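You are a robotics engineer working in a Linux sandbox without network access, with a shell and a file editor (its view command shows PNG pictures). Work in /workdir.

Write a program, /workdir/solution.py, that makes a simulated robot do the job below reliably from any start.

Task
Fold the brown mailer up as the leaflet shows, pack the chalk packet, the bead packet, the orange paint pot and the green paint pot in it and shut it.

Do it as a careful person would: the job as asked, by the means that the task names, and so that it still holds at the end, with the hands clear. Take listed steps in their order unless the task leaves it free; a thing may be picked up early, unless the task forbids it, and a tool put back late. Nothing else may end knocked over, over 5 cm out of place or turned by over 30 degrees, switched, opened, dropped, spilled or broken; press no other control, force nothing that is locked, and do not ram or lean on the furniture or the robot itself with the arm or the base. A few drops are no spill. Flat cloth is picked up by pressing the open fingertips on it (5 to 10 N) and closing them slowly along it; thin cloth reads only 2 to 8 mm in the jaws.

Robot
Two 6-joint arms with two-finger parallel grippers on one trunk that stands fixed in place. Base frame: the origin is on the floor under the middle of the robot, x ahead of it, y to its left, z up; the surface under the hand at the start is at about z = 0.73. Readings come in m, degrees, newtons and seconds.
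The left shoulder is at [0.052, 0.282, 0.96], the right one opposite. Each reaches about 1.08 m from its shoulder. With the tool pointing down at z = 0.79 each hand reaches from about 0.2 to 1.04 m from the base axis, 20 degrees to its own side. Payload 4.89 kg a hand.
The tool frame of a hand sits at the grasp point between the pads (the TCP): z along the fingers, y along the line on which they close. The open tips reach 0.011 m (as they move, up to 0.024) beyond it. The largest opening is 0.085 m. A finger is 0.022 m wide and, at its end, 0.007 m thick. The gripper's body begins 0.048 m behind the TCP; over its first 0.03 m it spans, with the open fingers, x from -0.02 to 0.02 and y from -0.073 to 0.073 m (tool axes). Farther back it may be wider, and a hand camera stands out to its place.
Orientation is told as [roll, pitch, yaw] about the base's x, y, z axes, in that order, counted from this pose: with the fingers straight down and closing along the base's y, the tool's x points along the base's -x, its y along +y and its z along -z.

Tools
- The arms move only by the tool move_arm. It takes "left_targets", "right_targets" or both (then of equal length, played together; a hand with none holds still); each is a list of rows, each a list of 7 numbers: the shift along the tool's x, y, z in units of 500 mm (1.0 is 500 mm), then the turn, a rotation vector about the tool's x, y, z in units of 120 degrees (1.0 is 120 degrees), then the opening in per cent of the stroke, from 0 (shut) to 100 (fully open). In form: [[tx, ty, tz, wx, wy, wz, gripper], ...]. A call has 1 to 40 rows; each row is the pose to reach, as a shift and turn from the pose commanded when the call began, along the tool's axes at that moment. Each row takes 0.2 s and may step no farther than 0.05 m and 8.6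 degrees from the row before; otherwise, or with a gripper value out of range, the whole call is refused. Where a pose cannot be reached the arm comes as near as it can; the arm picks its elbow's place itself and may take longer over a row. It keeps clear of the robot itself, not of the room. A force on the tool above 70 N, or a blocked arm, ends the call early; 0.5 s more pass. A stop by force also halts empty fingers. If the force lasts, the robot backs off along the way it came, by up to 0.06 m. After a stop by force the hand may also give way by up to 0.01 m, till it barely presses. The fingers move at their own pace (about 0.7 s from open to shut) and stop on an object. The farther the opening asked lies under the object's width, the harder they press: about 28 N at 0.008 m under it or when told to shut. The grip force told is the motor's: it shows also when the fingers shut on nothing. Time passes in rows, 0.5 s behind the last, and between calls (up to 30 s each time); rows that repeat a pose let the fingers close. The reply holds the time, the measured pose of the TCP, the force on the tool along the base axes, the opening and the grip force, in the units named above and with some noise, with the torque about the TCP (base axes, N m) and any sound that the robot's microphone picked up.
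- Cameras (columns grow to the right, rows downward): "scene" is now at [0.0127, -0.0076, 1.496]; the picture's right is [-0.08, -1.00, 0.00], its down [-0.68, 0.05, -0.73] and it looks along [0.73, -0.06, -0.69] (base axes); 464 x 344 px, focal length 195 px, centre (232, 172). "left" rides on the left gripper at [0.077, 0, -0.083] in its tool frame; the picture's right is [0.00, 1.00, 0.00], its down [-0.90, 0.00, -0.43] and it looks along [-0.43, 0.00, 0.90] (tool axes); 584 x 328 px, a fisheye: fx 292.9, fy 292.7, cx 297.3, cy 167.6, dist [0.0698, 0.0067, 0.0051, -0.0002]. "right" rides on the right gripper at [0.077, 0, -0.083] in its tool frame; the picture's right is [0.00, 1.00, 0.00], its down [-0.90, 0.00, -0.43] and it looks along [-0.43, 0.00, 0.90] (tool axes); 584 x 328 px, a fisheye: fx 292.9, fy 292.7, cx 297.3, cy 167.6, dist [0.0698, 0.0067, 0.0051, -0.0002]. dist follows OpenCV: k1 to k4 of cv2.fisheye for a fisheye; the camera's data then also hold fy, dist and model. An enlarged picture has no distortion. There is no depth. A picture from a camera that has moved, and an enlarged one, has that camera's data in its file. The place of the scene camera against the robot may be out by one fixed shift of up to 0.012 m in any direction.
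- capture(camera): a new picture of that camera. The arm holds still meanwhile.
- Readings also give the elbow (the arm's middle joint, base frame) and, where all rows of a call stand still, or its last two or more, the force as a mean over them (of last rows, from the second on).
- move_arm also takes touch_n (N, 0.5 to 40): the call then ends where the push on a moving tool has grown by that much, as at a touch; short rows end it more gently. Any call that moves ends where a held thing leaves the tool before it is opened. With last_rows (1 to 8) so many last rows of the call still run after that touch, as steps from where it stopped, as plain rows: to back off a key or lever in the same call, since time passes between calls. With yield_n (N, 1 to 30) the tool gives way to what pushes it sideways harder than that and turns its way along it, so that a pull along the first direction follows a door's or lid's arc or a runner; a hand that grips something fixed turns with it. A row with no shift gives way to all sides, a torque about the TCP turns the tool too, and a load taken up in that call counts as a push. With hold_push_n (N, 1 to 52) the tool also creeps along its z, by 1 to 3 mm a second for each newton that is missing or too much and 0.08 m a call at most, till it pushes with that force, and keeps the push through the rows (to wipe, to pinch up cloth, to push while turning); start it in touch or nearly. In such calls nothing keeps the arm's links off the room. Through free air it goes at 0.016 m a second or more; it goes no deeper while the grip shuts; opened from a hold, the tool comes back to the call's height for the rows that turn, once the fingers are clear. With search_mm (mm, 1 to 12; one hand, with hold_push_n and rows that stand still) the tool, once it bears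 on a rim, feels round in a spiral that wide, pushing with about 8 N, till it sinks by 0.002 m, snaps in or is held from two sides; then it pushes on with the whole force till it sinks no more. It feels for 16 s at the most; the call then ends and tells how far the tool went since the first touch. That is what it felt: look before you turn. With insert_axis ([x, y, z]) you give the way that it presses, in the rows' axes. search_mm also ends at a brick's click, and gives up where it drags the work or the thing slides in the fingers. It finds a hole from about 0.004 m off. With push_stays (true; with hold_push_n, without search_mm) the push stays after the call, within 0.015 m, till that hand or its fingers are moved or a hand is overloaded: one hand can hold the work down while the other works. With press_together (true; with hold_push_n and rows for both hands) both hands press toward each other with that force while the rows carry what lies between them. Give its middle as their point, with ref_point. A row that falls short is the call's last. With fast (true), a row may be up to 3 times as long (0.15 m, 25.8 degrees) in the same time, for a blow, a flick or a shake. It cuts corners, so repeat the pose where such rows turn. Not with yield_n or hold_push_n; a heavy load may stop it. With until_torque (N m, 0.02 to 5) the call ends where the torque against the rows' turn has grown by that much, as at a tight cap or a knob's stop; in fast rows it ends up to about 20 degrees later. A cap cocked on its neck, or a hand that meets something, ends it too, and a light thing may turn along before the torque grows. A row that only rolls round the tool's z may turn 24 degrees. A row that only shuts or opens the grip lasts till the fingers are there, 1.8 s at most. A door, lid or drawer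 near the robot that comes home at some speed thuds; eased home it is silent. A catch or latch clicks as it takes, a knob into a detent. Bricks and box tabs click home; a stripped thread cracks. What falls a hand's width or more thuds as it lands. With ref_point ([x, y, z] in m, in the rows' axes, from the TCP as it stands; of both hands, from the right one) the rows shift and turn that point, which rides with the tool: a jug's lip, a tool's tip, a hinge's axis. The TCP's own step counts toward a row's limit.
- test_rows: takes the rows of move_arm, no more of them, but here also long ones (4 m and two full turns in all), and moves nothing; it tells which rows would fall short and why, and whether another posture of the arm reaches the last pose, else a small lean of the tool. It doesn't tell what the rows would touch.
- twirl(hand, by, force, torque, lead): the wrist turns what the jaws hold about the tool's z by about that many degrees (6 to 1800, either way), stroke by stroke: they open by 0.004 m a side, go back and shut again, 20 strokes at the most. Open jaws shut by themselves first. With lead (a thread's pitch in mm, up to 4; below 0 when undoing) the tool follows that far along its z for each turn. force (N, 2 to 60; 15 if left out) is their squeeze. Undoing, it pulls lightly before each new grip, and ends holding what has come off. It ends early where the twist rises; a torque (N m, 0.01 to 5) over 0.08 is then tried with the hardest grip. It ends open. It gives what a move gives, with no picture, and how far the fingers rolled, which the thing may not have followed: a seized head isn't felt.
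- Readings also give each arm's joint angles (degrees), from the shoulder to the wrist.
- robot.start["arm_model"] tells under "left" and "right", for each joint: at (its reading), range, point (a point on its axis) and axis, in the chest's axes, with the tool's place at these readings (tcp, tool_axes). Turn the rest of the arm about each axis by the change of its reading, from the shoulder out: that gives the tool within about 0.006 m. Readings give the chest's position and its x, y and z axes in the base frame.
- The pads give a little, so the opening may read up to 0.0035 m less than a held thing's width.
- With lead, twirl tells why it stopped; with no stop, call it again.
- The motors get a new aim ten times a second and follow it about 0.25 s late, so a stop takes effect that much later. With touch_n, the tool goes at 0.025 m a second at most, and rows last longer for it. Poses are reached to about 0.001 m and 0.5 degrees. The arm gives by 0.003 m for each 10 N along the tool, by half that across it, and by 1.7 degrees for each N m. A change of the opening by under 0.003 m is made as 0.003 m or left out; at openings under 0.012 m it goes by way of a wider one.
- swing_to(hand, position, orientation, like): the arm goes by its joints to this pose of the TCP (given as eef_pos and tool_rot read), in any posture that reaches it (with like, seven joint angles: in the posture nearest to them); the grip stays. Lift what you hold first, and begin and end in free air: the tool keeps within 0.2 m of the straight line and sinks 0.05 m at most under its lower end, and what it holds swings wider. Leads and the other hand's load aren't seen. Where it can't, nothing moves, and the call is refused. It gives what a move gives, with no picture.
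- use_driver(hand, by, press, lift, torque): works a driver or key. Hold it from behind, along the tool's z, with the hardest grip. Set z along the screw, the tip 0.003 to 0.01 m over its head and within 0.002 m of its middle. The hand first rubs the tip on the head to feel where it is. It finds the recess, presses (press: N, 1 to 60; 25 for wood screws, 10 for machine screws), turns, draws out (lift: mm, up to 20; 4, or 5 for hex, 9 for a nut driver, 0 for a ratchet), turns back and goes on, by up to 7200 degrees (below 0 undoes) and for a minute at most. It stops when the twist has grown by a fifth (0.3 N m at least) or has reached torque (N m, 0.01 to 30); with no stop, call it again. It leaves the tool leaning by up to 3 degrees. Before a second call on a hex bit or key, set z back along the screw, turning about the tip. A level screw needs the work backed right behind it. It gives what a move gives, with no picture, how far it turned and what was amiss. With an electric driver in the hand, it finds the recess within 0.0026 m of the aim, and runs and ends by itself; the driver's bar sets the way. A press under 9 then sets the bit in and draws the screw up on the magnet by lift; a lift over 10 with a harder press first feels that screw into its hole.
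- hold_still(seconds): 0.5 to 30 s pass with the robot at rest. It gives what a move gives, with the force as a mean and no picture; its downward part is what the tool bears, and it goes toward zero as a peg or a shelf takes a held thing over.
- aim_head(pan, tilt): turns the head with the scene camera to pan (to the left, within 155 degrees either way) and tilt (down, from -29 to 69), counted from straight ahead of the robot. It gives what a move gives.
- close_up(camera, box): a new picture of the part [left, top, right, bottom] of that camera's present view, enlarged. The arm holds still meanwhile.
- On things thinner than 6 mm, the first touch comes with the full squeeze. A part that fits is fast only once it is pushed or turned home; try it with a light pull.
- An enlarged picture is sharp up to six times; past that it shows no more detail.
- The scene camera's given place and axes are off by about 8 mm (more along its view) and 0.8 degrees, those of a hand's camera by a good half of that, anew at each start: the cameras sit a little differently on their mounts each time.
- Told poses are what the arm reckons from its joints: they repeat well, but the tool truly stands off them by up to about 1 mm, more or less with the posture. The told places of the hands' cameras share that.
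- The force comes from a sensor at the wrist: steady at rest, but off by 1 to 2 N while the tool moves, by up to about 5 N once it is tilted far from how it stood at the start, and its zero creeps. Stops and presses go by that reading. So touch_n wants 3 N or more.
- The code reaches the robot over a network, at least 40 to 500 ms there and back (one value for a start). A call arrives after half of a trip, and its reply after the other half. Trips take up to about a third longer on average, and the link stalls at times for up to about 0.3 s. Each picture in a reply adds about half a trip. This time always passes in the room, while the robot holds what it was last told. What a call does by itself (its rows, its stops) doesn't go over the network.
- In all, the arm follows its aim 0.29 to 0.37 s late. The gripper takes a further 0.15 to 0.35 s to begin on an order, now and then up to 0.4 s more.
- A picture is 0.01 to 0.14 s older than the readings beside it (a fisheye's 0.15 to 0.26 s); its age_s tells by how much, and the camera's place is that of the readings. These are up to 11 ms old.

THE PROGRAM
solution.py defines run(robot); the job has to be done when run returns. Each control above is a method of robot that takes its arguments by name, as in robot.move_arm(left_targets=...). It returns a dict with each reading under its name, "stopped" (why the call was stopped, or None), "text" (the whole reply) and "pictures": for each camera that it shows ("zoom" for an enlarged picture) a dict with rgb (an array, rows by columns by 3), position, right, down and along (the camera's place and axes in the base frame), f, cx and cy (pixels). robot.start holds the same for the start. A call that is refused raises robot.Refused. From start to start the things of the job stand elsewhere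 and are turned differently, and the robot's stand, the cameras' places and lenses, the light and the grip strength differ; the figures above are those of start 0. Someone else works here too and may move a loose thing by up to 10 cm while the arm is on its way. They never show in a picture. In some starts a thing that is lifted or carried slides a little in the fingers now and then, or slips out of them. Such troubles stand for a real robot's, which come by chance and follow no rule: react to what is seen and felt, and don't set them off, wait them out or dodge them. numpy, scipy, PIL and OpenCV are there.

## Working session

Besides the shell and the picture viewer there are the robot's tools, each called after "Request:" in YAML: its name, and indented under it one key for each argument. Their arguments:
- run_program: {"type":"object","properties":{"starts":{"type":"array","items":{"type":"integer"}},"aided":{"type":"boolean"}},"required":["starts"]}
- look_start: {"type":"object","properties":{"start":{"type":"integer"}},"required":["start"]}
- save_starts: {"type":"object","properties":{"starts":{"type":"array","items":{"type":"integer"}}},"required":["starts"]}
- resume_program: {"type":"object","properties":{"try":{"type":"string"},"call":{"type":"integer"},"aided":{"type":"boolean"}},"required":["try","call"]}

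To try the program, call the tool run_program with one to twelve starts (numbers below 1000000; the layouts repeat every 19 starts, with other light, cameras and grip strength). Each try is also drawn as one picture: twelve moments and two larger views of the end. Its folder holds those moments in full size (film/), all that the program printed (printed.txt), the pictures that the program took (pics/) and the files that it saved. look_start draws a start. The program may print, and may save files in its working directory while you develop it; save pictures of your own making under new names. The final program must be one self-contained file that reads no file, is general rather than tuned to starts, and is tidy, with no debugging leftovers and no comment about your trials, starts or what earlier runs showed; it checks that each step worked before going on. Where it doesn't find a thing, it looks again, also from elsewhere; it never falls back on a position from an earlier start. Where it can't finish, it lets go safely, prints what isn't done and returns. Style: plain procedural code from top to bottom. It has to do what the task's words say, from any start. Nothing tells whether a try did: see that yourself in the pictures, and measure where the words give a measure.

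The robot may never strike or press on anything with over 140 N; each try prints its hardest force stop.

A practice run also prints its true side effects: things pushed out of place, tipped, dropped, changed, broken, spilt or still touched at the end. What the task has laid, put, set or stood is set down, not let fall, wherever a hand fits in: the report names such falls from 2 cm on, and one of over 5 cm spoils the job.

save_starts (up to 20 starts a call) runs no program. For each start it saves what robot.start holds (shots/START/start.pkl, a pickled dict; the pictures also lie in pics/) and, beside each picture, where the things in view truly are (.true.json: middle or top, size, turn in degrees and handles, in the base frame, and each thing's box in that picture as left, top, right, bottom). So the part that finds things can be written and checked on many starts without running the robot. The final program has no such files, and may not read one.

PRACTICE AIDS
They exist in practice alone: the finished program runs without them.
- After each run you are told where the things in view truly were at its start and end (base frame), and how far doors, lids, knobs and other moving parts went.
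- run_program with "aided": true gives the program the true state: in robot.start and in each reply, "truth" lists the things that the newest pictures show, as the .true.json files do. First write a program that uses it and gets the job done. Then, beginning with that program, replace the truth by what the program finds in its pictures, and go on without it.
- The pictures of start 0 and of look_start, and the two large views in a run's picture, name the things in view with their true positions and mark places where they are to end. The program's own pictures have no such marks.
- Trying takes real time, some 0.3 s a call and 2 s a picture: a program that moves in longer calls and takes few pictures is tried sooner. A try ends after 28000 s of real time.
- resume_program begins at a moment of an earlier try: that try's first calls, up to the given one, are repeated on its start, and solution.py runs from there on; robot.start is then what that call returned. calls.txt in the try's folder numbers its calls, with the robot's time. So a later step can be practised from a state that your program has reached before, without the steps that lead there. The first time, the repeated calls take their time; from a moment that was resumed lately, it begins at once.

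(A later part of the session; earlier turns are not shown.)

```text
truly, at the start (base frame, m): brown mailer middle [0.75, 0.01, 0.731], turned -69.0 degrees; chalk packet middle [0.807, -0.269, 0.744], turned -100.0 degrees; brown mailer inside top [0.754, 0.011, 0.733], turned -69.0 degrees; bead packet middle [0.795, -0.34, 0.745], turned -100.0 degrees; orange paint pot middle [0.702, -0.251, 0.746], turned -100.0 degrees; green paint pot middle [0.69, -0.322, 0.746], turned -100.0 degrees; brown mailer left front ear middle [0.625, 0.083, 0.731], turned to -0.0 degrees (shut 90.0, open 0.0); brown mailer left outer wall middle [0.705, 0.125, 0.731], turned to -0.0 degrees (shut 90.0, open 0.0); brown mailer front wall middle [0.665, -0.023, 0.731], turned to 0.0 degrees (shut 90.0, open 0.0); brown mailer left wall top middle [0.692, 0.158, 0.731], turned to 0.0 degrees (shut 90.0, open 0.0); brown mailer left inner wall middle [0.68, 0.191, 0.731], turned to 0.0 degrees (shut 90.0, open 0.0); brown mailer left back ear middle [0.793, 0.148, 0.731], turned to 0.0 degrees (shut 90.0, open 0.0); brown mailer back wall middle [0.835, 0.043, 0.731], turned to -0.0 degrees (shut 90.0, open 0.0); brown mailer right front ear middle [0.707, -0.129, 0.731], turned to -0.0 degrees (shut 90.0, open 0.0); goods tray middle [0.767, -0.299, 0.736], turned -100.0 degrees; brown mailer right outer wall middle [0.795, -0.105, 0.731], turned to -0.0 degrees (shut 90.0, open 0.0)
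truly, at the end (base frame, m): 
truly, parts that move: brown mailer left front ear turns from 90 (shut) to 0 (open) degrees: -0 at the start, -78.2 to 148.9 on the way, 89.5 at the end; brown mailer left outer wall turns from 90 (shut) to 0 (open) degrees: -0 at the start, -0.1 to 90.5 on the way, 89.7 at the end; brown mailer front wall turns from 90 (shut) to 0 (open) degrees: 0 at the start, 0 to 161.2 on the way, 89.3 at the end; brown mailer left wall top turns from 90 (shut) to 0 (open) degrees: 0 at the start, -3.3 to 81.1 on the way, 79.3 at the end; brown mailer left inner wall turns from 90 (shut) to 0 (open) degrees: 0 at the start, -0.1 to 125 on the way, 100.1 at the end; brown mailer left back ear turns from 90 (shut) to 0 (open) degrees: 0 at the start, -61.5 to 148.4 on the way, 89.5 at the end; brown mailer back wall turns from 90 (shut) to 0 (open) degrees: -0 at the start, -0 to 157.8 on the way, 90.8 at the end; brown mailer right front ear turns from 90 (shut) to 0 (open) degrees: -0 at the start, -78.2 to 147 on the way, 89.5 at the end
pack the bead packet: the bead packet is not in the fingers
shut the lid: the lid does not stay shut
The mailer is folded, packed and shut.

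start 46: the program ran to its end; ended at 890 s after 354 calls; force stops 0; side effects: none; picture: runs/054_start46/film.png
truly, at the start (base frame, m): brown mailer middle [0.844, 0.274, 0.731], turned 66.0 degrees; chalk packet middle [0.841, -0.173, 0.744], turned 171.0 degrees; brown mailer inside top [0.84, 0.276, 0.733], turned 66.0 degrees; bead packet middle [0.77, -0.161, 0.745], turned 171.0 degrees; orange paint pot middle [0.858, -0.067, 0.746], turned 171.0 degrees; green paint pot middle [0.787, -0.056, 0.746], turned 171.0 degrees; brown mailer left lid wing middle [0.636, 0.252, 0.731], turned to 0.0 degrees (shut 90.0, open 0.0); brown mailer tuck flap middle [0.599, 0.381, 0.731], turned to -0.0 degrees (shut 90.0, open 0.0); brown mailer lid middle [0.678, 0.347, 0.731], turned to -0.0 degrees (shut 90.0, open 0.0); brown mailer left back ear middle [0.716, 0.206, 0.731], turned to 0.0 degrees (shut 90.0, open 0.0); brown mailer back wall middle [0.76, 0.311, 0.731], turned to -0.0 degrees (shut 90.0, open 0.0); brown mailer left wall top middle [0.78, 0.128, 0.731], turned to 0.0 degrees (shut 90.0, open 0.0); brown mailer left outer wall middle [0.795, 0.161, 0.731], turned to -0.0 degrees (shut 90.0, open 0.0); brown mailer left inner wall middle [0.766, 0.096, 0.731], turned to 0.0 degrees (shut 90.0, open 0.0); brown mailer right lid wing middle [0.719, 0.442, 0.731], turned to 0.0 degrees (shut 90.0, open 0.0); goods tray middle [0.811, -0.133, 0.736], turned 171.0 degrees
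truly, at the end (base frame, m): brown mailer middle [0.759, 0.152, 0.731], turned -89.0 degrees; chalk packet middle [0.767, 0.209, 0.743], turned 91.0 degrees; brown mailer inside top [0.763, 0.152, 0.733], turned -89.0 degrees; bead packet middle [0.771, 0.094, 0.744], turned 90.0 degrees; orange paint pot middle [0.792, 0.152, 0.745], turned 148.0 degrees; green paint pot middle [0.748, 0.151, 0.745], turned 145.0 degrees
truly, parts that move: brown mailer left lid wing turns from 90 (shut) to 0 (open) degrees: 0 at the start, -0.2 to 92 on the way, 89.1 at the end; brown mailer tuck flap turns from 90 (shut) to 0 (open) degrees: -0 at the start, -13.4 to 111.9 on the way, 88.2 at the end; brown mailer lid turns from 90 (shut) to 0 (open) degrees: -0 at the start, -51.9 to 91.4 on the way, 91.4 at the end; brown mailer left back ear turns from 90 (shut) to 0 (open) degrees: 0 at the start, -73.1 to 0.2 on the way, -70.7 at the end; brown mailer back wall turns from 90 (shut) to 0 (open) degrees: -0 at the start, -0 to 158.8 on the way, 90.9 at the end; brown mailer left wall top turns from 90 (shut) to 0 (open) degrees: 0 at the start, -2.4 to 81.2 on the way, 79.9 at the end; brown mailer left outer wall turns from 90 (shut) to 0 (open) degrees: -0 at the start, -0.1 to 90.5 on the way, 89.6 at the end; brown mailer left inner wall turns from 90 (shut) to 0 (open) degrees: 0 at the start, -0.1 to 126.9 on the way, 99.4 at the end
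The mailer is folded, packed and shut.

start 47: the program ran to its end; ended at 857 s after 347 calls; force stops 0; side effects: none; picture: runs/054_start47/film.png
truly, at the start (base frame, m): brown mailer middle [0.711, 0.11, 0.731], turned -57.0 degrees; chalk packet middle [0.706, -0.196, 0.744], turned -29.0 degrees; brown mailer inside top [0.714, 0.112, 0.733], turned -57.0 degrees; bead packet middle [0.769, -0.231, 0.745], turned -29.0 degrees; orange paint pot middle [0.654, -0.289, 0.746], turned -29.0 degrees; green paint pot middle [0.717, -0.324, 0.746], turned -29.0 degrees; brown mailer left front ear middle [0.573, 0.157, 0.731], turned to -0.0 degrees (shut 90.0, open 0.0); brown mailer front wall middle [0.634, 0.061, 0.731], turned to 0.0 degrees (shut 90.0, open 0.0); brown mailer left outer wall middle [0.644, 0.214, 0.731], turned to -0.0 degrees (shut 90.0, open 0.0); brown mailer left wall top middle [0.624, 0.244, 0.731], turned to 0.0 degrees (shut 90.0, open 0.0); brown mailer left inner wall middle [0.605, 0.274, 0.731], turned to 0.0 degrees (shut 90.0, open 0.0); brown mailer right front ear middle [0.696, -0.034, 0.731], turned to -0.0 degrees (shut 90.0, open 0.0); brown mailer left back ear middle [0.725, 0.254, 0.731], turned to 0.0 degrees (shut 90.0, open 0.0); goods tray middle [0.721, -0.244, 0.736], turned -29.0 degrees; brown mailer back wall middle [0.788, 0.16, 0.731], turned to -0.0 degrees (shut 90.0, open 0.0); brown mailer right outer wall middle [0.777, 0.006, 0.731], turned to -0.0 degrees (shut 90.0, open 0.0)
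truly, at the end (base frame, m): brown mailer middle [0.685, 0.151, 0.731], turned -90.0 degrees; chalk packet middle [0.695, 0.208, 0.743], turned -91.0 degrees; brown mailer inside top [0.689, 0.151, 0.733], turned -90.0 degrees; bead packet middle [0.691, 0.093, 0.744], turned -92.0 degrees; orange paint pot middle [0.717, 0.151, 0.745], turned -43.0 degrees; green paint pot middle [0.669, 0.151, 0.745], turned -39.0 degrees; goods tray middle [0.721, -0.244, 0.736], turned -29.0 degrees; brown mailer left wall top middle [0.685, 0.238, 0.797], turned to 79.9 degrees (shut 90.0, open 0.0); brown mailer left outer wall middle [0.685, 0.242, 0.764], turned to 89.7 degrees (shut 90.0, open 0.0); brown mailer left inner wall middle [0.685, 0.235, 0.766], turned to 99.6 degrees (shut 90.0, open 0.0); brown mailer left lid wing middle [0.686, 0.231, 0.77], turned to 88.9 degrees (shut 90.0, open 0.0)
truly, parts that move: brown mailer left front ear turns from 90 (shut) to 0 (open) degrees: -0 at the start, -78.1 to 149 on the way, 89.5 at the end; brown mailer front wall turns from 90 (shut) to 0 (open) degrees: 0 at the start, 0 to 161.2 on the way, 89.2 at the end; brown mailer left outer wall turns from 90 (shut) to 0 (open) degrees: -0 at the start, -0.1 to 90.5 on the way, 89.7 at the end; brown mailer left wall top turns from 90 (shut) to 0 (open) degrees: 0 at the start, -2.3 to 81.9 on the way, 79.9 at the end; brown mailer left inner wall turns from 90 (shut) to 0 (open) degrees: 0 at the start, -0.1 to 125.3 on the way, 99.6 at the end; brown mailer right front ear turns from 90 (shut) to 0 (open) degrees: -0 at the start, -78.1 to 147.7 on the way, 89.5 at the end; brown mailer left back ear turns from 90 (shut) to 0 (open) degrees: 0 at the start, -69 to 148.1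 on the way, 89.5 at the end; brown mailer back wall turns from 90 (shut) to 0 (open) degrees: -0 at the start, -0 to 160 on the way, 90.8 at the end
pack the chalk packet: the chalk packet is not in the fingers
The mailer is folded, packed and shut.

start 49: the program ran to its end; ended at 845 s after 341 calls; force stops 0; side effects: none; picture: runs/054_start49/film.png
truly, at the start (base frame, m): brown mailer middle [0.736, 0.191, 0.731], turned -32.0 degrees; chalk packet middle [0.754, -0.178, 0.744], turned 174.0 degrees; brown mailer inside top [0.738, 0.195, 0.733], turned -32.0 degrees; bead packet middle [0.682, -0.17, 0.745], turned 174.0 degrees; orange paint pot middle [0.765, -0.071, 0.746], turned 174.0 degrees; green paint pot middle [0.693, -0.064, 0.746], turned 174.0 degrees; brown mailer left wall top middle [0.6, 0.275, 0.731], turned to 0.0 degrees (shut 90.0, open 0.0); brown mailer left outer wall middle [0.631, 0.256, 0.731], turned to -0.0 degrees (shut 90.0, open 0.0); brown mailer left inner wall middle [0.57, 0.294, 0.731], turned to 0.0 degrees (shut 90.0, open 0.0); brown mailer left front ear middle [0.591, 0.174, 0.731], turned to -0.0 degrees (shut 90.0, open 0.0); goods tray middle [0.722, -0.139, 0.736], turned 174.0 degrees; brown mailer left back ear middle [0.686, 0.328, 0.731], turned to 0.0 degrees (shut 90.0, open 0.0); brown mailer front wall middle [0.688, 0.114, 0.731], turned to 0.0 degrees (shut 90.0, open 0.0); brown mailer back wall middle [0.784, 0.269, 0.731], turned to -0.0 degrees (shut 90.0, open 0.0); brown mailer left lid wing middle [0.743, 0.401, 0.731], turned to 0.0 degrees (shut 90.0, open 0.0); brown mailer lid middle [0.831, 0.346, 0.731], turned to -0.0 degrees (shut 90.0, open 0.0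)
truly, at the end (base frame, m): brown mailer middle [0.673, 0.241, 0.731], turned -88.0 degrees; chalk packet middle [0.678, 0.297, 0.743], turned 92.0 degrees; brown mailer inside top [0.677, 0.241, 0.733], turned -88.0 degrees; bead packet middle [0.683, 0.184, 0.744], turned 92.0 degrees; orange paint pot middle [0.702, 0.241, 0.745], turned 149.0 degrees; green paint pot middle [0.657, 0.24, 0.745], turned 146.0 degrees; brown mailer left wall top middle [0.671, 0.328, 0.797], turned to 79.0 degrees (shut 90.0, open 0.0); brown mailer left outer wall middle [0.67, 0.332, 0.764], turned to 89.7 degrees (shut 90.0, open 0.0); brown mailer left lid wing middle [0.672, 0.321, 0.77], turned to 88.9 degrees (shut 90.0, open 0.0); brown mailer left inner wall middle [0.671, 0.325, 0.766], turned to 100.4 degrees (shut 90.0, open 0.0); brown mailer front wall middle [0.613, 0.239, 0.764], turned to 89.2 degrees (shut 90.0, open 0.0); brown mailer tuck flap middle [0.617, 0.239, 0.763], turned to 88.1 degrees (shut 90.0, open 0.0); brown mailer lid middle [0.674, 0.241, 0.794], turned to 91.5 degrees (shut 90.0, open 0.0)
truly, parts that move: brown mailer left wall top turns from 90 (shut) to 0 (open) degrees: 0 at the start, -3.3 to 80.9 on the way, 79 at the end; brown mailer left outer wall turns from 90 (shut) to 0 (open) degrees: -0 at the start, -0.1 to 90.4 on the way, 89.7 at the end; brown mailer left inner wall turns from 90 (shut) to 0 (open) degrees: 0 at the start, -0.1 to 124 on the way, 100.4 at the end; brown mailer left front ear turns from 90 (shut) to 0 (open) degrees: -0 at the start, -76.6 to 147.9 on the way, 89.5 at the end; brown mailer left back ear turns from 90 (shut) to 0 (open) degrees: 0 at the start, -70.4 to 149.2 on the way, 89.5 at the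 end; brown mailer front wall turns from 90 (shut) to 0 (open) degrees: 0 at the start, 0 to 160.7 on the way, 89.2 at the end; brown mailer back wall turns from 90 (shut) to 0 (open) degrees: -0 at the start, -0 to 160.5 on the way, 90.8 at the end; brown mailer left lid wing turns from 90 (shut) to 0 (open) degrees: 0 at the start, 0 to 92 on the way, 88.9 at the end
The mailer is folded, packed and shut.

start 52: the program ran to its end; ended at 847 s after 333 calls; force stops 1, the hardest at 70 N; side effects: none; picture: runs/054_start52/film.png
truly, at the start (base frame, m): brown mailer middle [0.719, 0.107, 0.731], turned -72.0 degrees; chalk packet middle [0.878, -0.278, 0.744], turned 173.0 degrees; brown mailer inside top [0.723, 0.108, 0.733], turned -72.0 degrees; bead packet middle [0.807, -0.269, 0.745], turned 173.0 degrees; orange paint pot middle [0.891, -0.171, 0.746], turned 173.0 degrees; green paint pot middle [0.819, -0.163, 0.746], turned 173.0 degrees; brown mailer left front ear middle [0.599, 0.188, 0.731], turned to -0.0 degrees (shut 90.0, open 0.0); brown mailer left outer wall middle [0.682, 0.225, 0.731], turned to -0.0 degrees (shut 90.0, open 0.0); brown mailer front wall middle [0.632, 0.079, 0.731], turned to 0.0 degrees (shut 90.0, open 0.0); brown mailer left wall top middle [0.671, 0.259, 0.731], turned to 0.0 degrees (shut 90.0, open 0.0); brown mailer left inner wall middle [0.661, 0.293, 0.731], turned to 0.0 degrees (shut 90.0, open 0.0); brown mailer left back ear middle [0.771, 0.243, 0.731], turned to 0.0 degrees (shut 90.0, open 0.0); brown mailer back wall middle [0.807, 0.135, 0.731], turned to -0.0 degrees (shut 90.0, open 0.0); brown mailer right front ear middle [0.668, -0.029, 0.731], turned to -0.0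 degrees (shut 90.0, open 0.0); brown mailer right outer wall middle [0.757, -0.011, 0.731], turned to -0.0 degrees (shut 90.0, open 0.0); brown mailer left lid wing middle [0.862, 0.261, 0.731], turned to 0.0 degrees (shut 90.0, open 0.0)
truly, at the end (base frame, m): brown mailer middle [0.751, 0.13, 0.731], turned -88.0 degrees; chalk packet middle [0.757, 0.185, 0.743], turned 93.0 degrees; brown mailer inside top [0.755, 0.13, 0.733], turned -88.0 degrees; bead packet middle [0.762, 0.073, 0.744], turned 93.0 degrees; orange paint pot middle [0.784, 0.13, 0.745], turned 158.0 degrees; green paint pot middle [0.739, 0.128, 0.745], turned 156.0 degrees
truly, parts that move: brown mailer left front ear turns from 90 (shut) to 0 (open) degrees: -0 at the start, -77 to 148.4 on the way, 89.5 at the end; brown mailer left outer wall turns from 90 (shut) to 0 (open) degrees: -0 at the start, -0.1 to 90.5 on the way, 89.7 at the end; brown mailer front wall turns from 90 (shut) to 0 (open) degrees: 0 at the start, 0 to 160.9 on the way, 89.2 at the end; brown mailer left wall top turns from 90 (shut) to 0 (open) degrees: 0 at the start, -3.2 to 81 on the way, 79 at the end; brown mailer left inner wall turns from 90 (shut) to 0 (open) degrees: 0 at the start, -0.1 to 125.7 on the way, 100.4 at the end; brown mailer left back ear turns from 90 (shut) to 0 (open) degrees: 0 at the start, -66 to 147.9 on the way, 89.5 at the end; brown mailer back wall turns from 90 (shut) to 0 (open) degrees: -0 at the start, -0 to 159.3 on the way, 90.8 at the end; brown mailer right front ear turns from 90 (shut) to 0 (open) degrees: -0 at the start, -77 to 146.8 on the way, 89.5 at the end
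The mailer is folded, packed and shut.

start 54: the program ran to its end; ended at 798 s after 335 calls; force stops 0; side effects: none; picture: runs/054_start54/film.png
truly, at the start (base frame, m): brown mailer middle [0.691, 0.141, 0.731], turned -128.0 degrees; chalk packet middle [0.737, -0.286, 0.744], turned 71.0 degrees; brown mailer inside top [0.694, 0.138, 0.733], turned -128.0 degrees; bead packet middle [0.761, -0.218, 0.745], turned 71.0 degrees; orange paint pot middle [0.838, -0.32, 0.746], turned 71.0 degrees; green paint pot middle [0.862, -0.252, 0.746], turned 71.0 degrees; brown mailer front wall middle [0.619, 0.197, 0.731], turned to 0.0 degrees (shut 90.0, open 0.0); brown mailer back wall middle [0.763, 0.084, 0.731], turned to -0.0 degrees (shut 90.0, open 0.0); brown mailer right outer wall middle [0.615, 0.044, 0.731], turned to -0.0 degrees (shut 90.0, open 0.0); brown mailer right front ear middle [0.55, 0.107, 0.731], turned to -0.0 degrees (shut 90.0, open 0.0); brown mailer right back ear middle [0.691, -0.005, 0.731], turned to 0.0 degrees (shut 90.0, open 0.0); brown mailer right wall top middle [0.592, 0.015, 0.731], turned to 0.0 degrees (shut 90.0, open 0.0); brown mailer left outer wall middle [0.767, 0.238, 0.731], turned to -0.0 degrees (shut 90.0, open 0.0); brown mailer left front ear middle [0.69, 0.286, 0.731], turned to -0.0 degrees (shut 90.0, open 0.0); brown mailer left back ear middle [0.832, 0.174, 0.731], turned to 0.0 degrees (shut 90.0, open 0.0); brown mailer right inner wall middle [0.57, -0.012, 0.731], turned to 0.0 degrees (shut 90.0, open 0.0)
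truly, at the end (base frame, m): brown mailer middle [0.718, 0.154, 0.731], turned -88.0 degrees; chalk packet middle [0.724, 0.211, 0.743], turned 92.0 degrees; brown mailer inside top [0.722, 0.154, 0.733], turned -88.0 degrees; bead packet middle [0.727, 0.099, 0.744], turned 91.0 degrees; orange paint pot middle [0.752, 0.156, 0.745], turned 68.0 degrees; green paint pot middle [0.701, 0.154, 0.745], turned 60.0 degrees; brown mailer left wall top middle [0.715, 0.242, 0.797], turned to 79.0 degrees (shut 90.0, open 0.0)
truly, parts that move: brown mailer front wall turns from 90 (shut) to 0 (open) degrees: 0 at the start, 0 to 161.1 on the way, 89.3 at the end; brown mailer back wall turns from 90 (shut) to 0 (open) degrees: -0 at the start, -0 to 159.9 on the way, 90.8 at the end; brown mailer right outer wall turns from 90 (shut) to 0 (open) degrees: -0 at the start, -0.1 to 90.4 on the way, 89.7 at the end; brown mailer right front ear turns from 90 (shut) to 0 (open) degrees: -0 at the start, -77.8 to 149.5 on the way, 89.5 at the end; brown mailer right back ear turns from 90 (shut) to 0 (open) degrees: 0 at the start, -68.8 to 148.7 on the way, 89.5 at the end; brown mailer right wall top turns from 90 (shut) to 0 (open) degrees: 0 at the start, -3.1 to 79.9 on the way, 78.3 at the end; brown mailer left outer wall turns from 90 (shut) to 0 (open) degrees: -0 at the start, -0.1 to 90.5 on the way, 89.7 at the end; brown mailer left front ear turns from 90 (shut) to 0 (open) degrees: -0 at the start, -77.8 to 148.5 on the way, 89.5 at the end
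The mailer is folded, packed and shut.

start 55: the program ran to its end; ended at 919 s after 333 calls; force stops 0; side effects: none; picture: runs/054_start55/film.png
truly, at the start (base frame, m): brown mailer middle [0.696, 0.162, 0.731], turned -93.0 degrees; chalk packet middle [0.723, -0.224, 0.744], turned 45.0 degrees; brown mailer inside top [0.7, 0.162, 0.733], turned -93.0 degrees; bead packet middle [0.774, -0.173, 0.745], turned 45.0 degrees; orange paint pot middle [0.799, -0.299, 0.746], turned 45.0 degrees; green paint pot middle [0.85, -0.249, 0.746], turned 45.0 degrees; goods tray middle [0.774, -0.223, 0.736], turned 45.0 degrees; brown mailer front wall middle [0.605, 0.167, 0.731], turned to 0.0 degrees (shut 90.0, open 0.0); brown mailer left front ear middle [0.613, 0.281, 0.731], turned to -0.0 degrees (shut 90.0, open 0.0); brown mailer right front ear middle [0.599, 0.054, 0.731], turned to -0.0 degrees (shut 90.0, open 0.0); brown mailer left outer wall middle [0.704, 0.285, 0.731], turned to -0.0 degrees (shut 90.0, open 0.0); brown mailer left wall top middle [0.706, 0.321, 0.731], turned to 0.0 degrees (shut 90.0, open 0.0); brown mailer right outer wall middle [0.689, 0.039, 0.731], turned to -0.0 degrees (shut 90.0, open 0.0); brown mailer left inner wall middle [0.708, 0.356, 0.731], turned to 0.0 degrees (shut 90.0, open 0.0); brown mailer right wall top middle [0.687, 0.003, 0.731], turned to 0.0 degrees (shut 90.0, open 0.0); brown mailer back wall middle [0.788, 0.156, 0.731], turned to -0.0 degrees (shut 90.0, open 0.0)
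truly, at the end (base frame, m): brown mailer middle [0.71, 0.186, 0.731], turned -89.0 degrees; chalk packet middle [0.716, 0.245, 0.743], turned 91.0 degrees; brown mailer inside top [0.714, 0.186, 0.733], turned -89.0 degrees; bead packet middle [0.717, 0.132, 0.744], turned 90.0 degrees; orange paint pot middle [0.741, 0.188, 0.745], turned 37.0 degrees; green paint pot middle [0.693, 0.188, 0.745], turned 33.0 degrees; brown mailer left wall top middle [0.708, 0.274, 0.797], turned to 80.0 degrees (shut 90.0, open 0.0); brown mailer left outer wall middle [0.708, 0.277, 0.764], turned to 89.7 degrees (shut 90.0, open 0.0); brown mailer left inner wall middle [0.708, 0.27, 0.766], turned to 99.3 degrees (shut 90.0, open 0.0); brown mailer left lid wing middle [0.709, 0.266, 0.77], turned to 89.0 degrees (shut 90.0, open 0.0)
truly, parts that move: brown mailer front wall turns from 90 (shut) to 0 (open) degrees: 0 at the start, 0 to 161.3 on the way, 89.3 at the end; brown mailer left front ear turns from 90 (shut) to 0 (open) degrees: -0 at the start, -78.3 to 148.6 on the way, 89.5 at the end; brown mailer right front ear turns from 90 (shut) to 0 (open) degrees: -0 at the start, -78.3 to 149.5 on the way, 89.5 at the end; brown mailer left outer wall turns from 90 (shut) to 0 (open) degrees: -0 at the start, -0.1 to 90.5 on the way, 89.7 at the end; brown mailer left wall top turns from 90 (shut) to 0 (open) degrees: 0 at the start, -3.2 to 81.6 on the way, 80 at the end; brown mailer right outer wall turns from 90 (shut) to 0 (open) degrees: -0 at the start, -0.1 to 90.4 on the way, 89.7 at the end; brown mailer left inner wall turns from 90 (shut) to 0 (open) degrees: 0 at the start, -0.1 to 124.4 on the way, 99.3 at the end; brown mailer right wall top turns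 from 90 (shut) to 0 (open) degrees: 0 at the start, -3.2 to 80.1 on the way, 78.2 at the end
The mailer is folded, packed and shut.

start 56: the program ran to its end; ended at 104 s after 61 calls; force stops 0; side effects: none; picture: runs/054_start56/film.png
truly, at the start (base frame, m): brown mailer middle [0.787, 0.187, 0.731], turned -69.0 degrees; chalk packet middle [0.886, -0.292, 0.744], turned 161.0 degrees; brown mailer inside top [0.791, 0.188, 0.733], turned -69.0 degrees; bead packet middle [0.818, -0.268, 0.745], turned 161.0 degrees; orange paint pot middle [0.921, -0.191, 0.746], turned 161.0 degrees; green paint pot middle [0.853, -0.167, 0.746], turned 161.0 degrees; brown mailer left front ear middle [0.663, 0.261, 0.731], turned to -0.0 degrees (shut 90.0, open 0.0); brown mailer front wall middle [0.702, 0.154, 0.731], turned to 0.0 degrees (shut 90.0, open 0.0); brown mailer left outer wall middle [0.743, 0.302, 0.731], turned to -0.0 degrees (shut 90.0, open 0.0); brown mailer left wall top middle [0.731, 0.336, 0.731], turned to 0.0 degrees (shut 90.0, open 0.0); brown mailer left inner wall middle [0.718, 0.369, 0.731], turned to 0.0 degrees (shut 90.0, open 0.0); goods tray middle [0.863, -0.247, 0.736], turned 161.0 degrees; brown mailer right front ear middle [0.743, 0.048, 0.731], turned to -0.0 degrees (shut 90.0, open 0.0); brown mailer left back ear middle [0.831, 0.325, 0.731], turned to 0.0 degrees (shut 90.0, open 0.0); brown mailer back wall middle [0.873, 0.219, 0.731], turned to -0.0 degrees (shut 90.0, open 0.0); brown mailer right outer wall middle [0.831, 0.071, 0.731], turned to -0.0 degrees (shut 90.0, open 0.0)
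truly, at the end (base frame, m): brown mailer middle [0.787, 0.187, 0.731], turned -69.0 degrees; chalk packet middle [0.886, -0.292, 0.744], turned 161.0 degrees; brown mailer inside top [0.791, 0.188, 0.733], turned -69.0 degrees; bead packet middle [0.818, -0.268, 0.745], turned 161.0 degrees; orange paint pot middle [0.921, -0.191, 0.746], turned 161.0 degrees; green paint pot middle [0.853, -0.167, 0.746], turned 161.0 degrees; brown mailer front wall middle [0.702, 0.154, 0.731], turned to 0.0 degrees (shut 90.0, open 0.0); brown mailer left outer wall middle [0.743, 0.302, 0.731], turned to -0.0 degrees (shut 90.0, open 0.0); brown mailer left front ear middle [0.663, 0.261, 0.731], turned to -0.0 degrees (shut 90.0, open 0.0); brown mailer back wall middle [0.873, 0.219, 0.731], turned to -0.0 degrees (shut 90.0, open 0.0); brown mailer left wall top middle [0.731, 0.336, 0.731], turned to 0.0 degrees (shut 90.0, open 0.0); brown mailer left back ear middle [0.831, 0.325, 0.731], turned to 0.0 degrees (shut 90.0, open 0.0); brown mailer right outer wall middle [0.831, 0.071, 0.731], turned to -0.0 degrees (shut 90.0, open 0.0); brown mailer right front ear middle [0.743, 0.048, 0.731], turned to -0.0 degrees (shut 90.0, open 0.0); brown mailer left inner wall middle [0.718, 0.369, 0.731], turned to 0.0 degrees (shut 90.0, open 0.0); brown mailer right back ear middle [0.912, 0.113, 0.731], turned to 0.0 degrees (shut 90.0, open 0.0)
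truly, parts that move: brown mailer left front ear turns from 90 (shut) to 0 (open) degrees: -0 at the start, -0 to -0 on the way, -0 at the end; brown mailer front wall turns from 90 (shut) to 0 (open) degrees: 0 at the start, 0 to 0 on the way, 0 at the end; brown mailer left outer wall turns from 90 (shut) to 0 (open) degrees: -0 at the start, -0 to -0 on the way, -0 at the end; brown mailer left wall top turns from 90 (shut) to 0 (open) degrees: 0 at the start, 0 to 0 on the way, 0 at the end; brown mailer left inner wall turns from 90 (shut) to 0 (open) degrees: 0 at the start, 0 to 0 on the way, 0 at the end; brown mailer right front ear turns from 90 (shut) to 0 (open) degrees: -0 at the start, -0 to -0 on the way, -0 at the end; brown mailer left back ear turns from 90 (shut) to 0 (open) degrees: 0 at the start, 0 to 0 on the way, 0 at the end; brown mailer back wall turns from 90 (shut) to 0 (open) degrees: -0 at the start, -0 to -0 on the way, -0 at the end
raise the front wall: no table under the finger
raise the front wall: no table under the finger
raise the front wall: no table under the finger
raise the front wall: no table under the finger
raise the front wall: no table under the finger
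Not done: raise the front wall, fold the front wall, raise the back wall, fold the back wall, fold the right back ear in, fold the right front ear in, fold the left back ear in, fold the left front ear in, raise the right side wall, turn the right side wall over, latch the right side wall, raise the left side wall, turn the left side wall over, latch the left side wall, pack the chalk packet, pack the bead packet, pack the orange paint pot, pack the green paint pot, crease the tuck flap, fold the wings in, shut the lid

start 60: the program ran to its end; ended at 857 s after 322 calls; force stops 0; side effects: none; picture: runs/054_start60/film.png
truly, at the start (base frame, m): brown mailer middle [0.571, 0.035, 0.731], turned -106.0 degrees; chalk packet middle [0.808, -0.257, 0.744], turned -118.0 degrees; brown mailer inside top [0.575, 0.034, 0.733], turned -106.0 degrees; bead packet middle [0.775, -0.321, 0.745], turned -118.0 degrees; orange paint pot middle [0.713, -0.208, 0.746], turned -118.0 degrees; green paint pot middle [0.68, -0.271, 0.746], turned -118.0 degrees; brown mailer left front ear middle [0.515, 0.169, 0.731], turned to -0.0 degrees (shut 90.0, open 0.0); brown mailer left outer wall middle [0.605, 0.154, 0.731], turned to -0.0 degrees (shut 90.0, open 0.0); brown mailer front wall middle [0.483, 0.06, 0.731], turned to 0.0 degrees (shut 90.0, open 0.0); brown mailer left wall top middle [0.614, 0.188, 0.731], turned to 0.0 degrees (shut 90.0, open 0.0); brown mailer left inner wall middle [0.624, 0.222, 0.731], turned to 0.0 degrees (shut 90.0, open 0.0); brown mailer left back ear middle [0.689, 0.12, 0.731], turned to 0.0 degrees (shut 90.0, open 0.0); brown mailer back wall middle [0.659, 0.01, 0.731], turned to -0.0 degrees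 (shut 90.0, open 0.0); goods tray middle [0.76, -0.273, 0.736], turned -118.0 degrees; brown mailer right front ear middle [0.454, -0.05, 0.731], turned to -0.0 degrees (shut 90.0, open 0.0); brown mailer right outer wall middle [0.538, -0.084, 0.731], turned to -0.0 degrees (shut 90.0, open 0.0)
truly, at the end (base frame, m): brown mailer middle [0.598, 0.052, 0.731], turned -88.0 degrees; chalk packet middle [0.609, 0.109, 0.743], turned -88.0 degrees; brown mailer inside top [0.602, 0.052, 0.733], turned -88.0 degrees; bead packet middle [0.61, -0.004, 0.744], turned -88.0 degrees; orange paint pot middle [0.633, 0.053, 0.745], turned -135.0 degrees; green paint pot middle [0.59, 0.052, 0.745], turned -129.0 degrees; brown mailer right wall top middle [0.6, -0.036, 0.797], turned to 79.3 degrees (shut 90.0, open 0.0); brown mailer right outer wall middle [0.6, -0.039, 0.764], turned to 89.7 degrees (shut 90.0, open 0.0); brown mailer right inner wall middle [0.6, -0.032, 0.766], turned to 99.9 degrees (shut 90.0, open 0.0); brown mailer right lid wing middle [0.601, -0.028, 0.77], turned to 89.1 degrees (shut 90.0, open 0.0); goods tray middle [0.76, -0.273, 0.736], turned -118.0 degrees
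truly, parts that move: brown mailer left front ear turns from 90 (shut) to 0 (open) degrees: -0 at the start, -78.7 to 147.3 on the way, 89.5 at the end; brown mailer left outer wall turns from 90 (shut) to 0 (open) degrees: -0 at the start, -0.1 to 90.5 on the way, 89.7 at the end; brown mailer front wall turns from 90 (shut) to 0 (open) degrees: 0 at the start, 0 to 161.4 on the way, 89.3 at the end; brown mailer left wall top turns from 90 (shut) to 0 (open) degrees: 0 at the start, -3.3 to 80.8 on the way, 79.9 at the end; brown mailer left inner wall turns from 90 (shut) to 0 (open) degrees: 0 at the start, -0.1 to 126.9 on the way, 99.4 at the end; brown mailer left back ear turns from 90 (shut) to 0 (open) degrees: 0 at the start, -70.3 to 149.4 on the way, 89.5 at the end; brown mailer back wall turns from 90 (shut) to 0 (open) degrees: -0 at the start, -0 to 160.3 on the way, 90.8 at the end; brown mailer right front ear turns from 90 (shut) to 0 (open) degrees: -0 at the start, -78.7 to 146.8 on the way, 89.5 at the end
The mailer is folded, packed and shut.
```

```bash
cd /workdir/runs; echo "=== 56"; sed -n 1,30p 054_start56/log.txt | cut -c1-330; echo "=== 43"; grep -A42 '== STEP 15' 054_start43/log.txt | head -48 | cut -c1-200
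```

```text
=== 56
== STEP 0 find the blank n=0 t=0 
1 3s park:342<survey:617 | L(-300,370,278.9) w85.2 F(0,-1,-0) | R(-330,-490,278.4) w85.2 F(-0,0,1) chalk=[ 136. -442.   14.]t0 bead =[  68. -418.   15.]t0 orang=[ 171. -341.   16.]t0 green=[ 103. -317.   16.]t0 @37.0,37.0,21.0  
4 9s approach:327<view_from_above<survey:624 | R(-40,24,259.1) w0.0 F(0,0,0) @-11.4,0.9,1.0  
6 13s approach:327<view_from_above<survey:624 | R(-3,-90,260.3) w0.0 F(0,-0,0)   
8 17s park:342<survey:625 | R(-537,-367,266.6) w0.0 F(-0,0,-1)   
9 21s approach:327<view_from_above<survey:624 | L(52,107,264.7) w0.0 F(-0,-1,1)   
11 25s approach:327<view_from_above<survey:624 | L(-31,75,254.2) w0.0 F(1,-1,-0)   
13 28s approach:327<view_from_above<survey:624 | L(-30,-14,264.6) w0.0 F(-1,1,-0)   
15 32s park:342<survey:625 | L(-214,429,266.1) w0.0 F(1,1,0)   
== STEP 1 raise the front wall n=17 t=32 @-0.6,0.8,0.1
   mounts [-0.7 -0.9  1.2  0.3  0.4 -0.3 -1.7 -6.7  7.1  0.1 -0.2  0.1 -0.2 -2.7 -7.2  0.2 -0.   0.4] edge (np.float64(0.0), np.float64(668.0)) {'x': np.float64(787.8466798673442), 'y': np.float64(186.51881343806022), 'yaw': np.float64(20.940850751819617), 'front': 0}
   PLAN walls now -260 best 35 at [810. 130.  90.]
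18 35s park:342<make_room:966 | L(-196,432,266.2) w0.0 F(1,0,0) | R(-532,-359,267.5) w0.0 F(0,0,-1) @-0.6,0.8,0.1  
19 39s approach:327<scoop<grip_front | R(-46,6,213.0) w85.2 F(-1,0,-1)   !!{'right hand out of reach, approached as far as the arm can': 'row 15 (row 15: joint 3 at its end (1 is at the shoulder); short by 0.049 m and 5.0 degrees)'}
   LOOK 20 moved 0.1 share 0.76 box 788,186,20.9 err @-0.5,0.9,0.1 F=0/0
21 40s approach:327<scoop<grip_front | R(-38,13,182.2) w85.2 F(1,-0,0) @-0.5,0.9,0.1  !!{'right hand out of reach, approached as far as the arm can': 'row 1 (row 1: joint 3 at its end (1 is at the shoulder); short by 0.011 m and 0.0 degrees)'}
22 46s scoop:896<grip_front<make_room:967 | R(-20,26,68.2) w85.2 F(-0,0,0)   !!{'right hand out of reach, approached as far as the arm can': 'row 3 (row 3: joint 3 at its end (1 is at the shoulder); short by 0.024 m and 1.0 degrees)'}
XX FAILED raise the front wall no table under the finger
23 48s set_opening:334<let_go | R(-20,26,68.1) w85.2 F(-0,0,0)   
24 50s let_go:1320 | L(-196,432,266.4) w0.0 F(1,-0,-0) | R(-26,25,118.0) w85.2 F(-0,1,0)   !!{'right hand out of reach, approached as far as the arm can': 'row 3 (row 3: joint 3 at its end (1 is at the shoulder); short by 0.01 m and 0.0 degrees)'}
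25 51s park:342<let_go | L(-196,432,266.4) w0.0 F(1,0,-0) | R(-27,24,137.6) w85.2 F(-0,1,0)   !!{'right hand out of reach, approached as far as the arm can': 'row 1 (row 1: joint 3 at its end (1 is at the shoulder); short by 0.021 m and 0.0 degrees)'}
   LOOK 26 moved 0.0 share 0.75 box 788,186,20.9 err @-0.5,0.8,0.1 F=0/0
== STEP 1 raise the front wall n=26 t=51 @-0.5,0.8,0.1
   mounts [-0.7 -0.9  1.2  0.3  0.4 -0.3 -1.7 -6.7  7.1  0.1 -0.2  0.1 -0.2 -2.7 -7.2  0.2 -0.   0.4] edge (np.float64(0.0), np.float64(668.0)) {'x': np.float64(787.794150944023), 'y': np.float64(186.4030362081458), 'yaw': np.float64(20.944557519952554), 'front': np.float64(0.02185365689475606)}
   PLAN walls now -260 best 35 at [810. 130.  90.]
27 52s park:342<make_room:966 | L(-196,432,266.4) w0.0 F(1,0,-0) | R(-29,23,149.6) w85.2 F(-0,0,-1) @-0.5,0.8,0.1  !!{'right hand out of reach, approached as far as the arm can': 'row 1 (row 1: joint 3 at its end (1 is at the shoulder); short by 0.021 m and 0.0 degrees)'}
28 53s approach:327<scoop<grip_front | R(-31,23,169.0) w85.2 F(-1,0,-0)   !!{'right hand out of reach, approached as far as the arm can': 'row 1 (row 1: joint 3 at its end (1 is at the shoulder); short by 0.011 m and 0.0 degrees)'}
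   LOOK 29 moved 0.1 share 0.79 box 788,186,20.9 err @-0.6,0.9,0.1 F=-0/0
30 55s approach:327<scoop<grip_front | R(-29,25,157.4) w85.2 F(0,0,0) @-0.6,0.9,0.1  !!{'right hand out of reach, approached as far as the arm can': 'row 1 (row 1: joint 3 at its end (1 is at the shoulder); short by 0.029 m and 1.0 degrees)'}
31 59s scoop:896<grip_front<make_room:967 | R(-19,29,79.1) w85.2 F(0,-0,0)   !!{'right hand out of reach, approached as far as the arm can': 'row 3 (row 3: joint 3 at its end (1 is at the shoulder); short by 0.04 m and 1.0 degrees)'}
=== 43
== STEP 15 pack the chalk packet n=220 t=622 @0.4,0.6,0.5
221 624s park:342<find_goods<pack:1219 | R(-233,-470,266.7) w0.0 F(-0,-0,-0) @0.4,0.6,0.5  
   GOODS chalk scene [ 163.8 -343.1    3. ] -18 40 0.012 err [-2.7  0.8  0.4]
223 628s approach:327<pick<pack:1224 | R(142,-337,115.5) w64.0 F(-0,-0,0)   
   GOODS chalk right [ 165.5 -343.5    3. ] -19 40 0.022 err [-1.1  0.3 -0.6]
225 631s pick:1157<pack:1224 | R(159,-341,46.7) w64.0 F(0,0,0) chalk=[ 138. -351.   14.]t0   
226 633s pick:1158<pack:1224 | R(163,-343,26.8) w64.0 F(1,-0,1)   
227 634s pick:1159<pack:1224 | R(162,-343,30.0) w64.0 F(0,0,-0)   
228 637s set_opening:334<pick<pack:1224 | R(163,-343,26.7) w32.0 F(-0,0,2) chalk=[ 142. -345.   14.]t0   
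XX FAILED pack the chalk packet the chalk packet is not in the fingers
229 640s set_opening:334<let_go | L(-208,389,271.0) w55.6 F(5,-0,0)   
230 643s set_opening:334<let_go | R(163,-343,28.8) w56.7 F(-0,0,-0) chalk=[ 140. -351.   14.]t0   
231 645s let_go:1320 | L(-208,389,271.0) w55.6 F(5,-0,1) | R(142,-336,126.2) w56.7 F(0,-0,-0)   
232 648s park:342<let_go | L(-209,388,271.2) w55.6 F(5,-0,1) | R(-231,-472,269.4) w56.7 F(0,1,-0)   
   LOOK 233 moved 0.3 share 0.94 box 656,129,-0.6 err @0.2,0.6,0.6 F=93/89 B=89/88 Lid=-22/-23
== STEP 15 pack the chalk packet n=233 t=648 @0.2,0.6,0.6
234 650s park:342<find_goods<pack:1219 | R(-231,-472,269.3) w56.7 F(0,1,-0) @0.2,0.6,0.6  
   GOODS chalk scene [ 135.5 -350.9    3. ] 163 40 0.013 err [-4.   0.2  0.1]
236 655s approach:327<pick<pack:1224 | R(114,-344,113.2) w62.9 F(1,-0,-0)   
   GOODS chalk right [ 137.1 -351.     3. ] 163 40 0.024 err [-2.5  0.  -0.3]
238 657s pick:1157<pack:1224 | R(131,-350,47.0) w62.9 F(-1,0,0)   
239 659s pick:1158<pack:1224 | R(135,-351,25.8) w62.9 F(-1,0,-0)   
240 661s pick:1159<pack:1224 | R(134,-351,30.3) w62.9 F(-0,0,-0)   
241 664s set_opening:334<pick<pack:1224 | R(135,-351,26.6) w32.0 F(-1,1,3) chalk=[ 139. -355.   14.]t0   
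XX FAILED pack the chalk packet the chalk packet is not in the fingers
242 667s set_opening:334<let_go | L(-210,389,278.0) w80.3 F(6,-0,0)   
243 670s set_opening:334<let_go | R(134,-351,29.4) w57.2 F(-1,1,0)   
244 672s let_go:1320 | L(-209,389,277.9) w80.3 F(6,0,0) | R(114,-344,126.5) w57.2 F(-0,1,0)   
245 675s park:342<let_go | L(-209,389,277.9) w80.3 F(5,-0,0) | R(-232,-472,267.7) w57.2 F(-0,0,-0)   
   LOOK 246 moved 0.1 share 0.95 box 656,129,-0.6 err @0.3,0.6,0.6 F=93/89 B=89/88 Lid=-22/-23
== STEP 15 pack the chalk packet n=246 t=675 @0.3,0.6,0.6
247 677s park:342<find_goods<pack:1219 | R(-231,-472,268.0) w57.2 F(-0,1,0) @0.3,0.6,0.6  
   GOODS chalk scene [ 135.2 -354.9    3. ] -15 40 0.016 err [-3.6  0.2  0.2]
249 682s approach:327<pick<pack:1224 | R(114,-350,113.7) w64.0 F(-1,1,1)   
   GOODS chalk right [ 136.7 -355.6    3. ] -16 40 0.023 err [-2.1 -0.5 -0.9]
251 684s pick:1157<pack:1224 | R(130,-353,47.2) w64.0 F(0,-0,-0)   
252 686s pick:1158<pack:1224 | R(135,-354,27.1) w64.0 F(1,-0,1)   
253 687s pick:1159<pack:1224 | R(134,-354,30.2) w64.0 F(1,-0,-1)   
254 690s set_opening:334<pick<pack:1224 | R(135,-354,26.6) w32.0 F(0,-1,0) chalk=[ 138. -358.   14.]t0  !!stopped in row 3 (right hand): the held thing left the tool; the commanded pose is now the mea
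255 691s set_opening:334<pick<pack:1224 | L(-210,389,278.0) w80.3 F(6,-0,1) | R(135,-354,26.6) w32.0 F(0,-0,2)   
256 693s set_opening:334<pick<pack:1224 | R(135,-354,26.5) w32.0 F(0,-0,2)   
XX FAILED pack the chalk packet the chalk packet is not in the fingers
257 696s set_opening:334<let_go | L(-210,389,279.5) w85.3 F(6,-1,0)   
258 698s set_opening:334<let_go | R(134,-354,29.4) w56.7 F(0,0,-0)   
259 701s let_go:1320 | L(-209,388,279.5) w85.3 F(5,-1,0) | R(113,-349,127.1) w56.7 F(1,0,-1)   
260 704s park:342<let_go | L(-209,388,279.4) w85.3 F(5,-0,-0) | R(-231,-471,271.6) w56.7 F(0,-0,0)   
   LOOK 261 moved 0.0 share 0.94 box 656,129,-0.6 err @0.3,0.6,0.6 F=93/89 B=89/88 Lid=-22/-23
== STEP 15 pack the chalk packet n=261 t=704 @0.3,0.6,0.6
```

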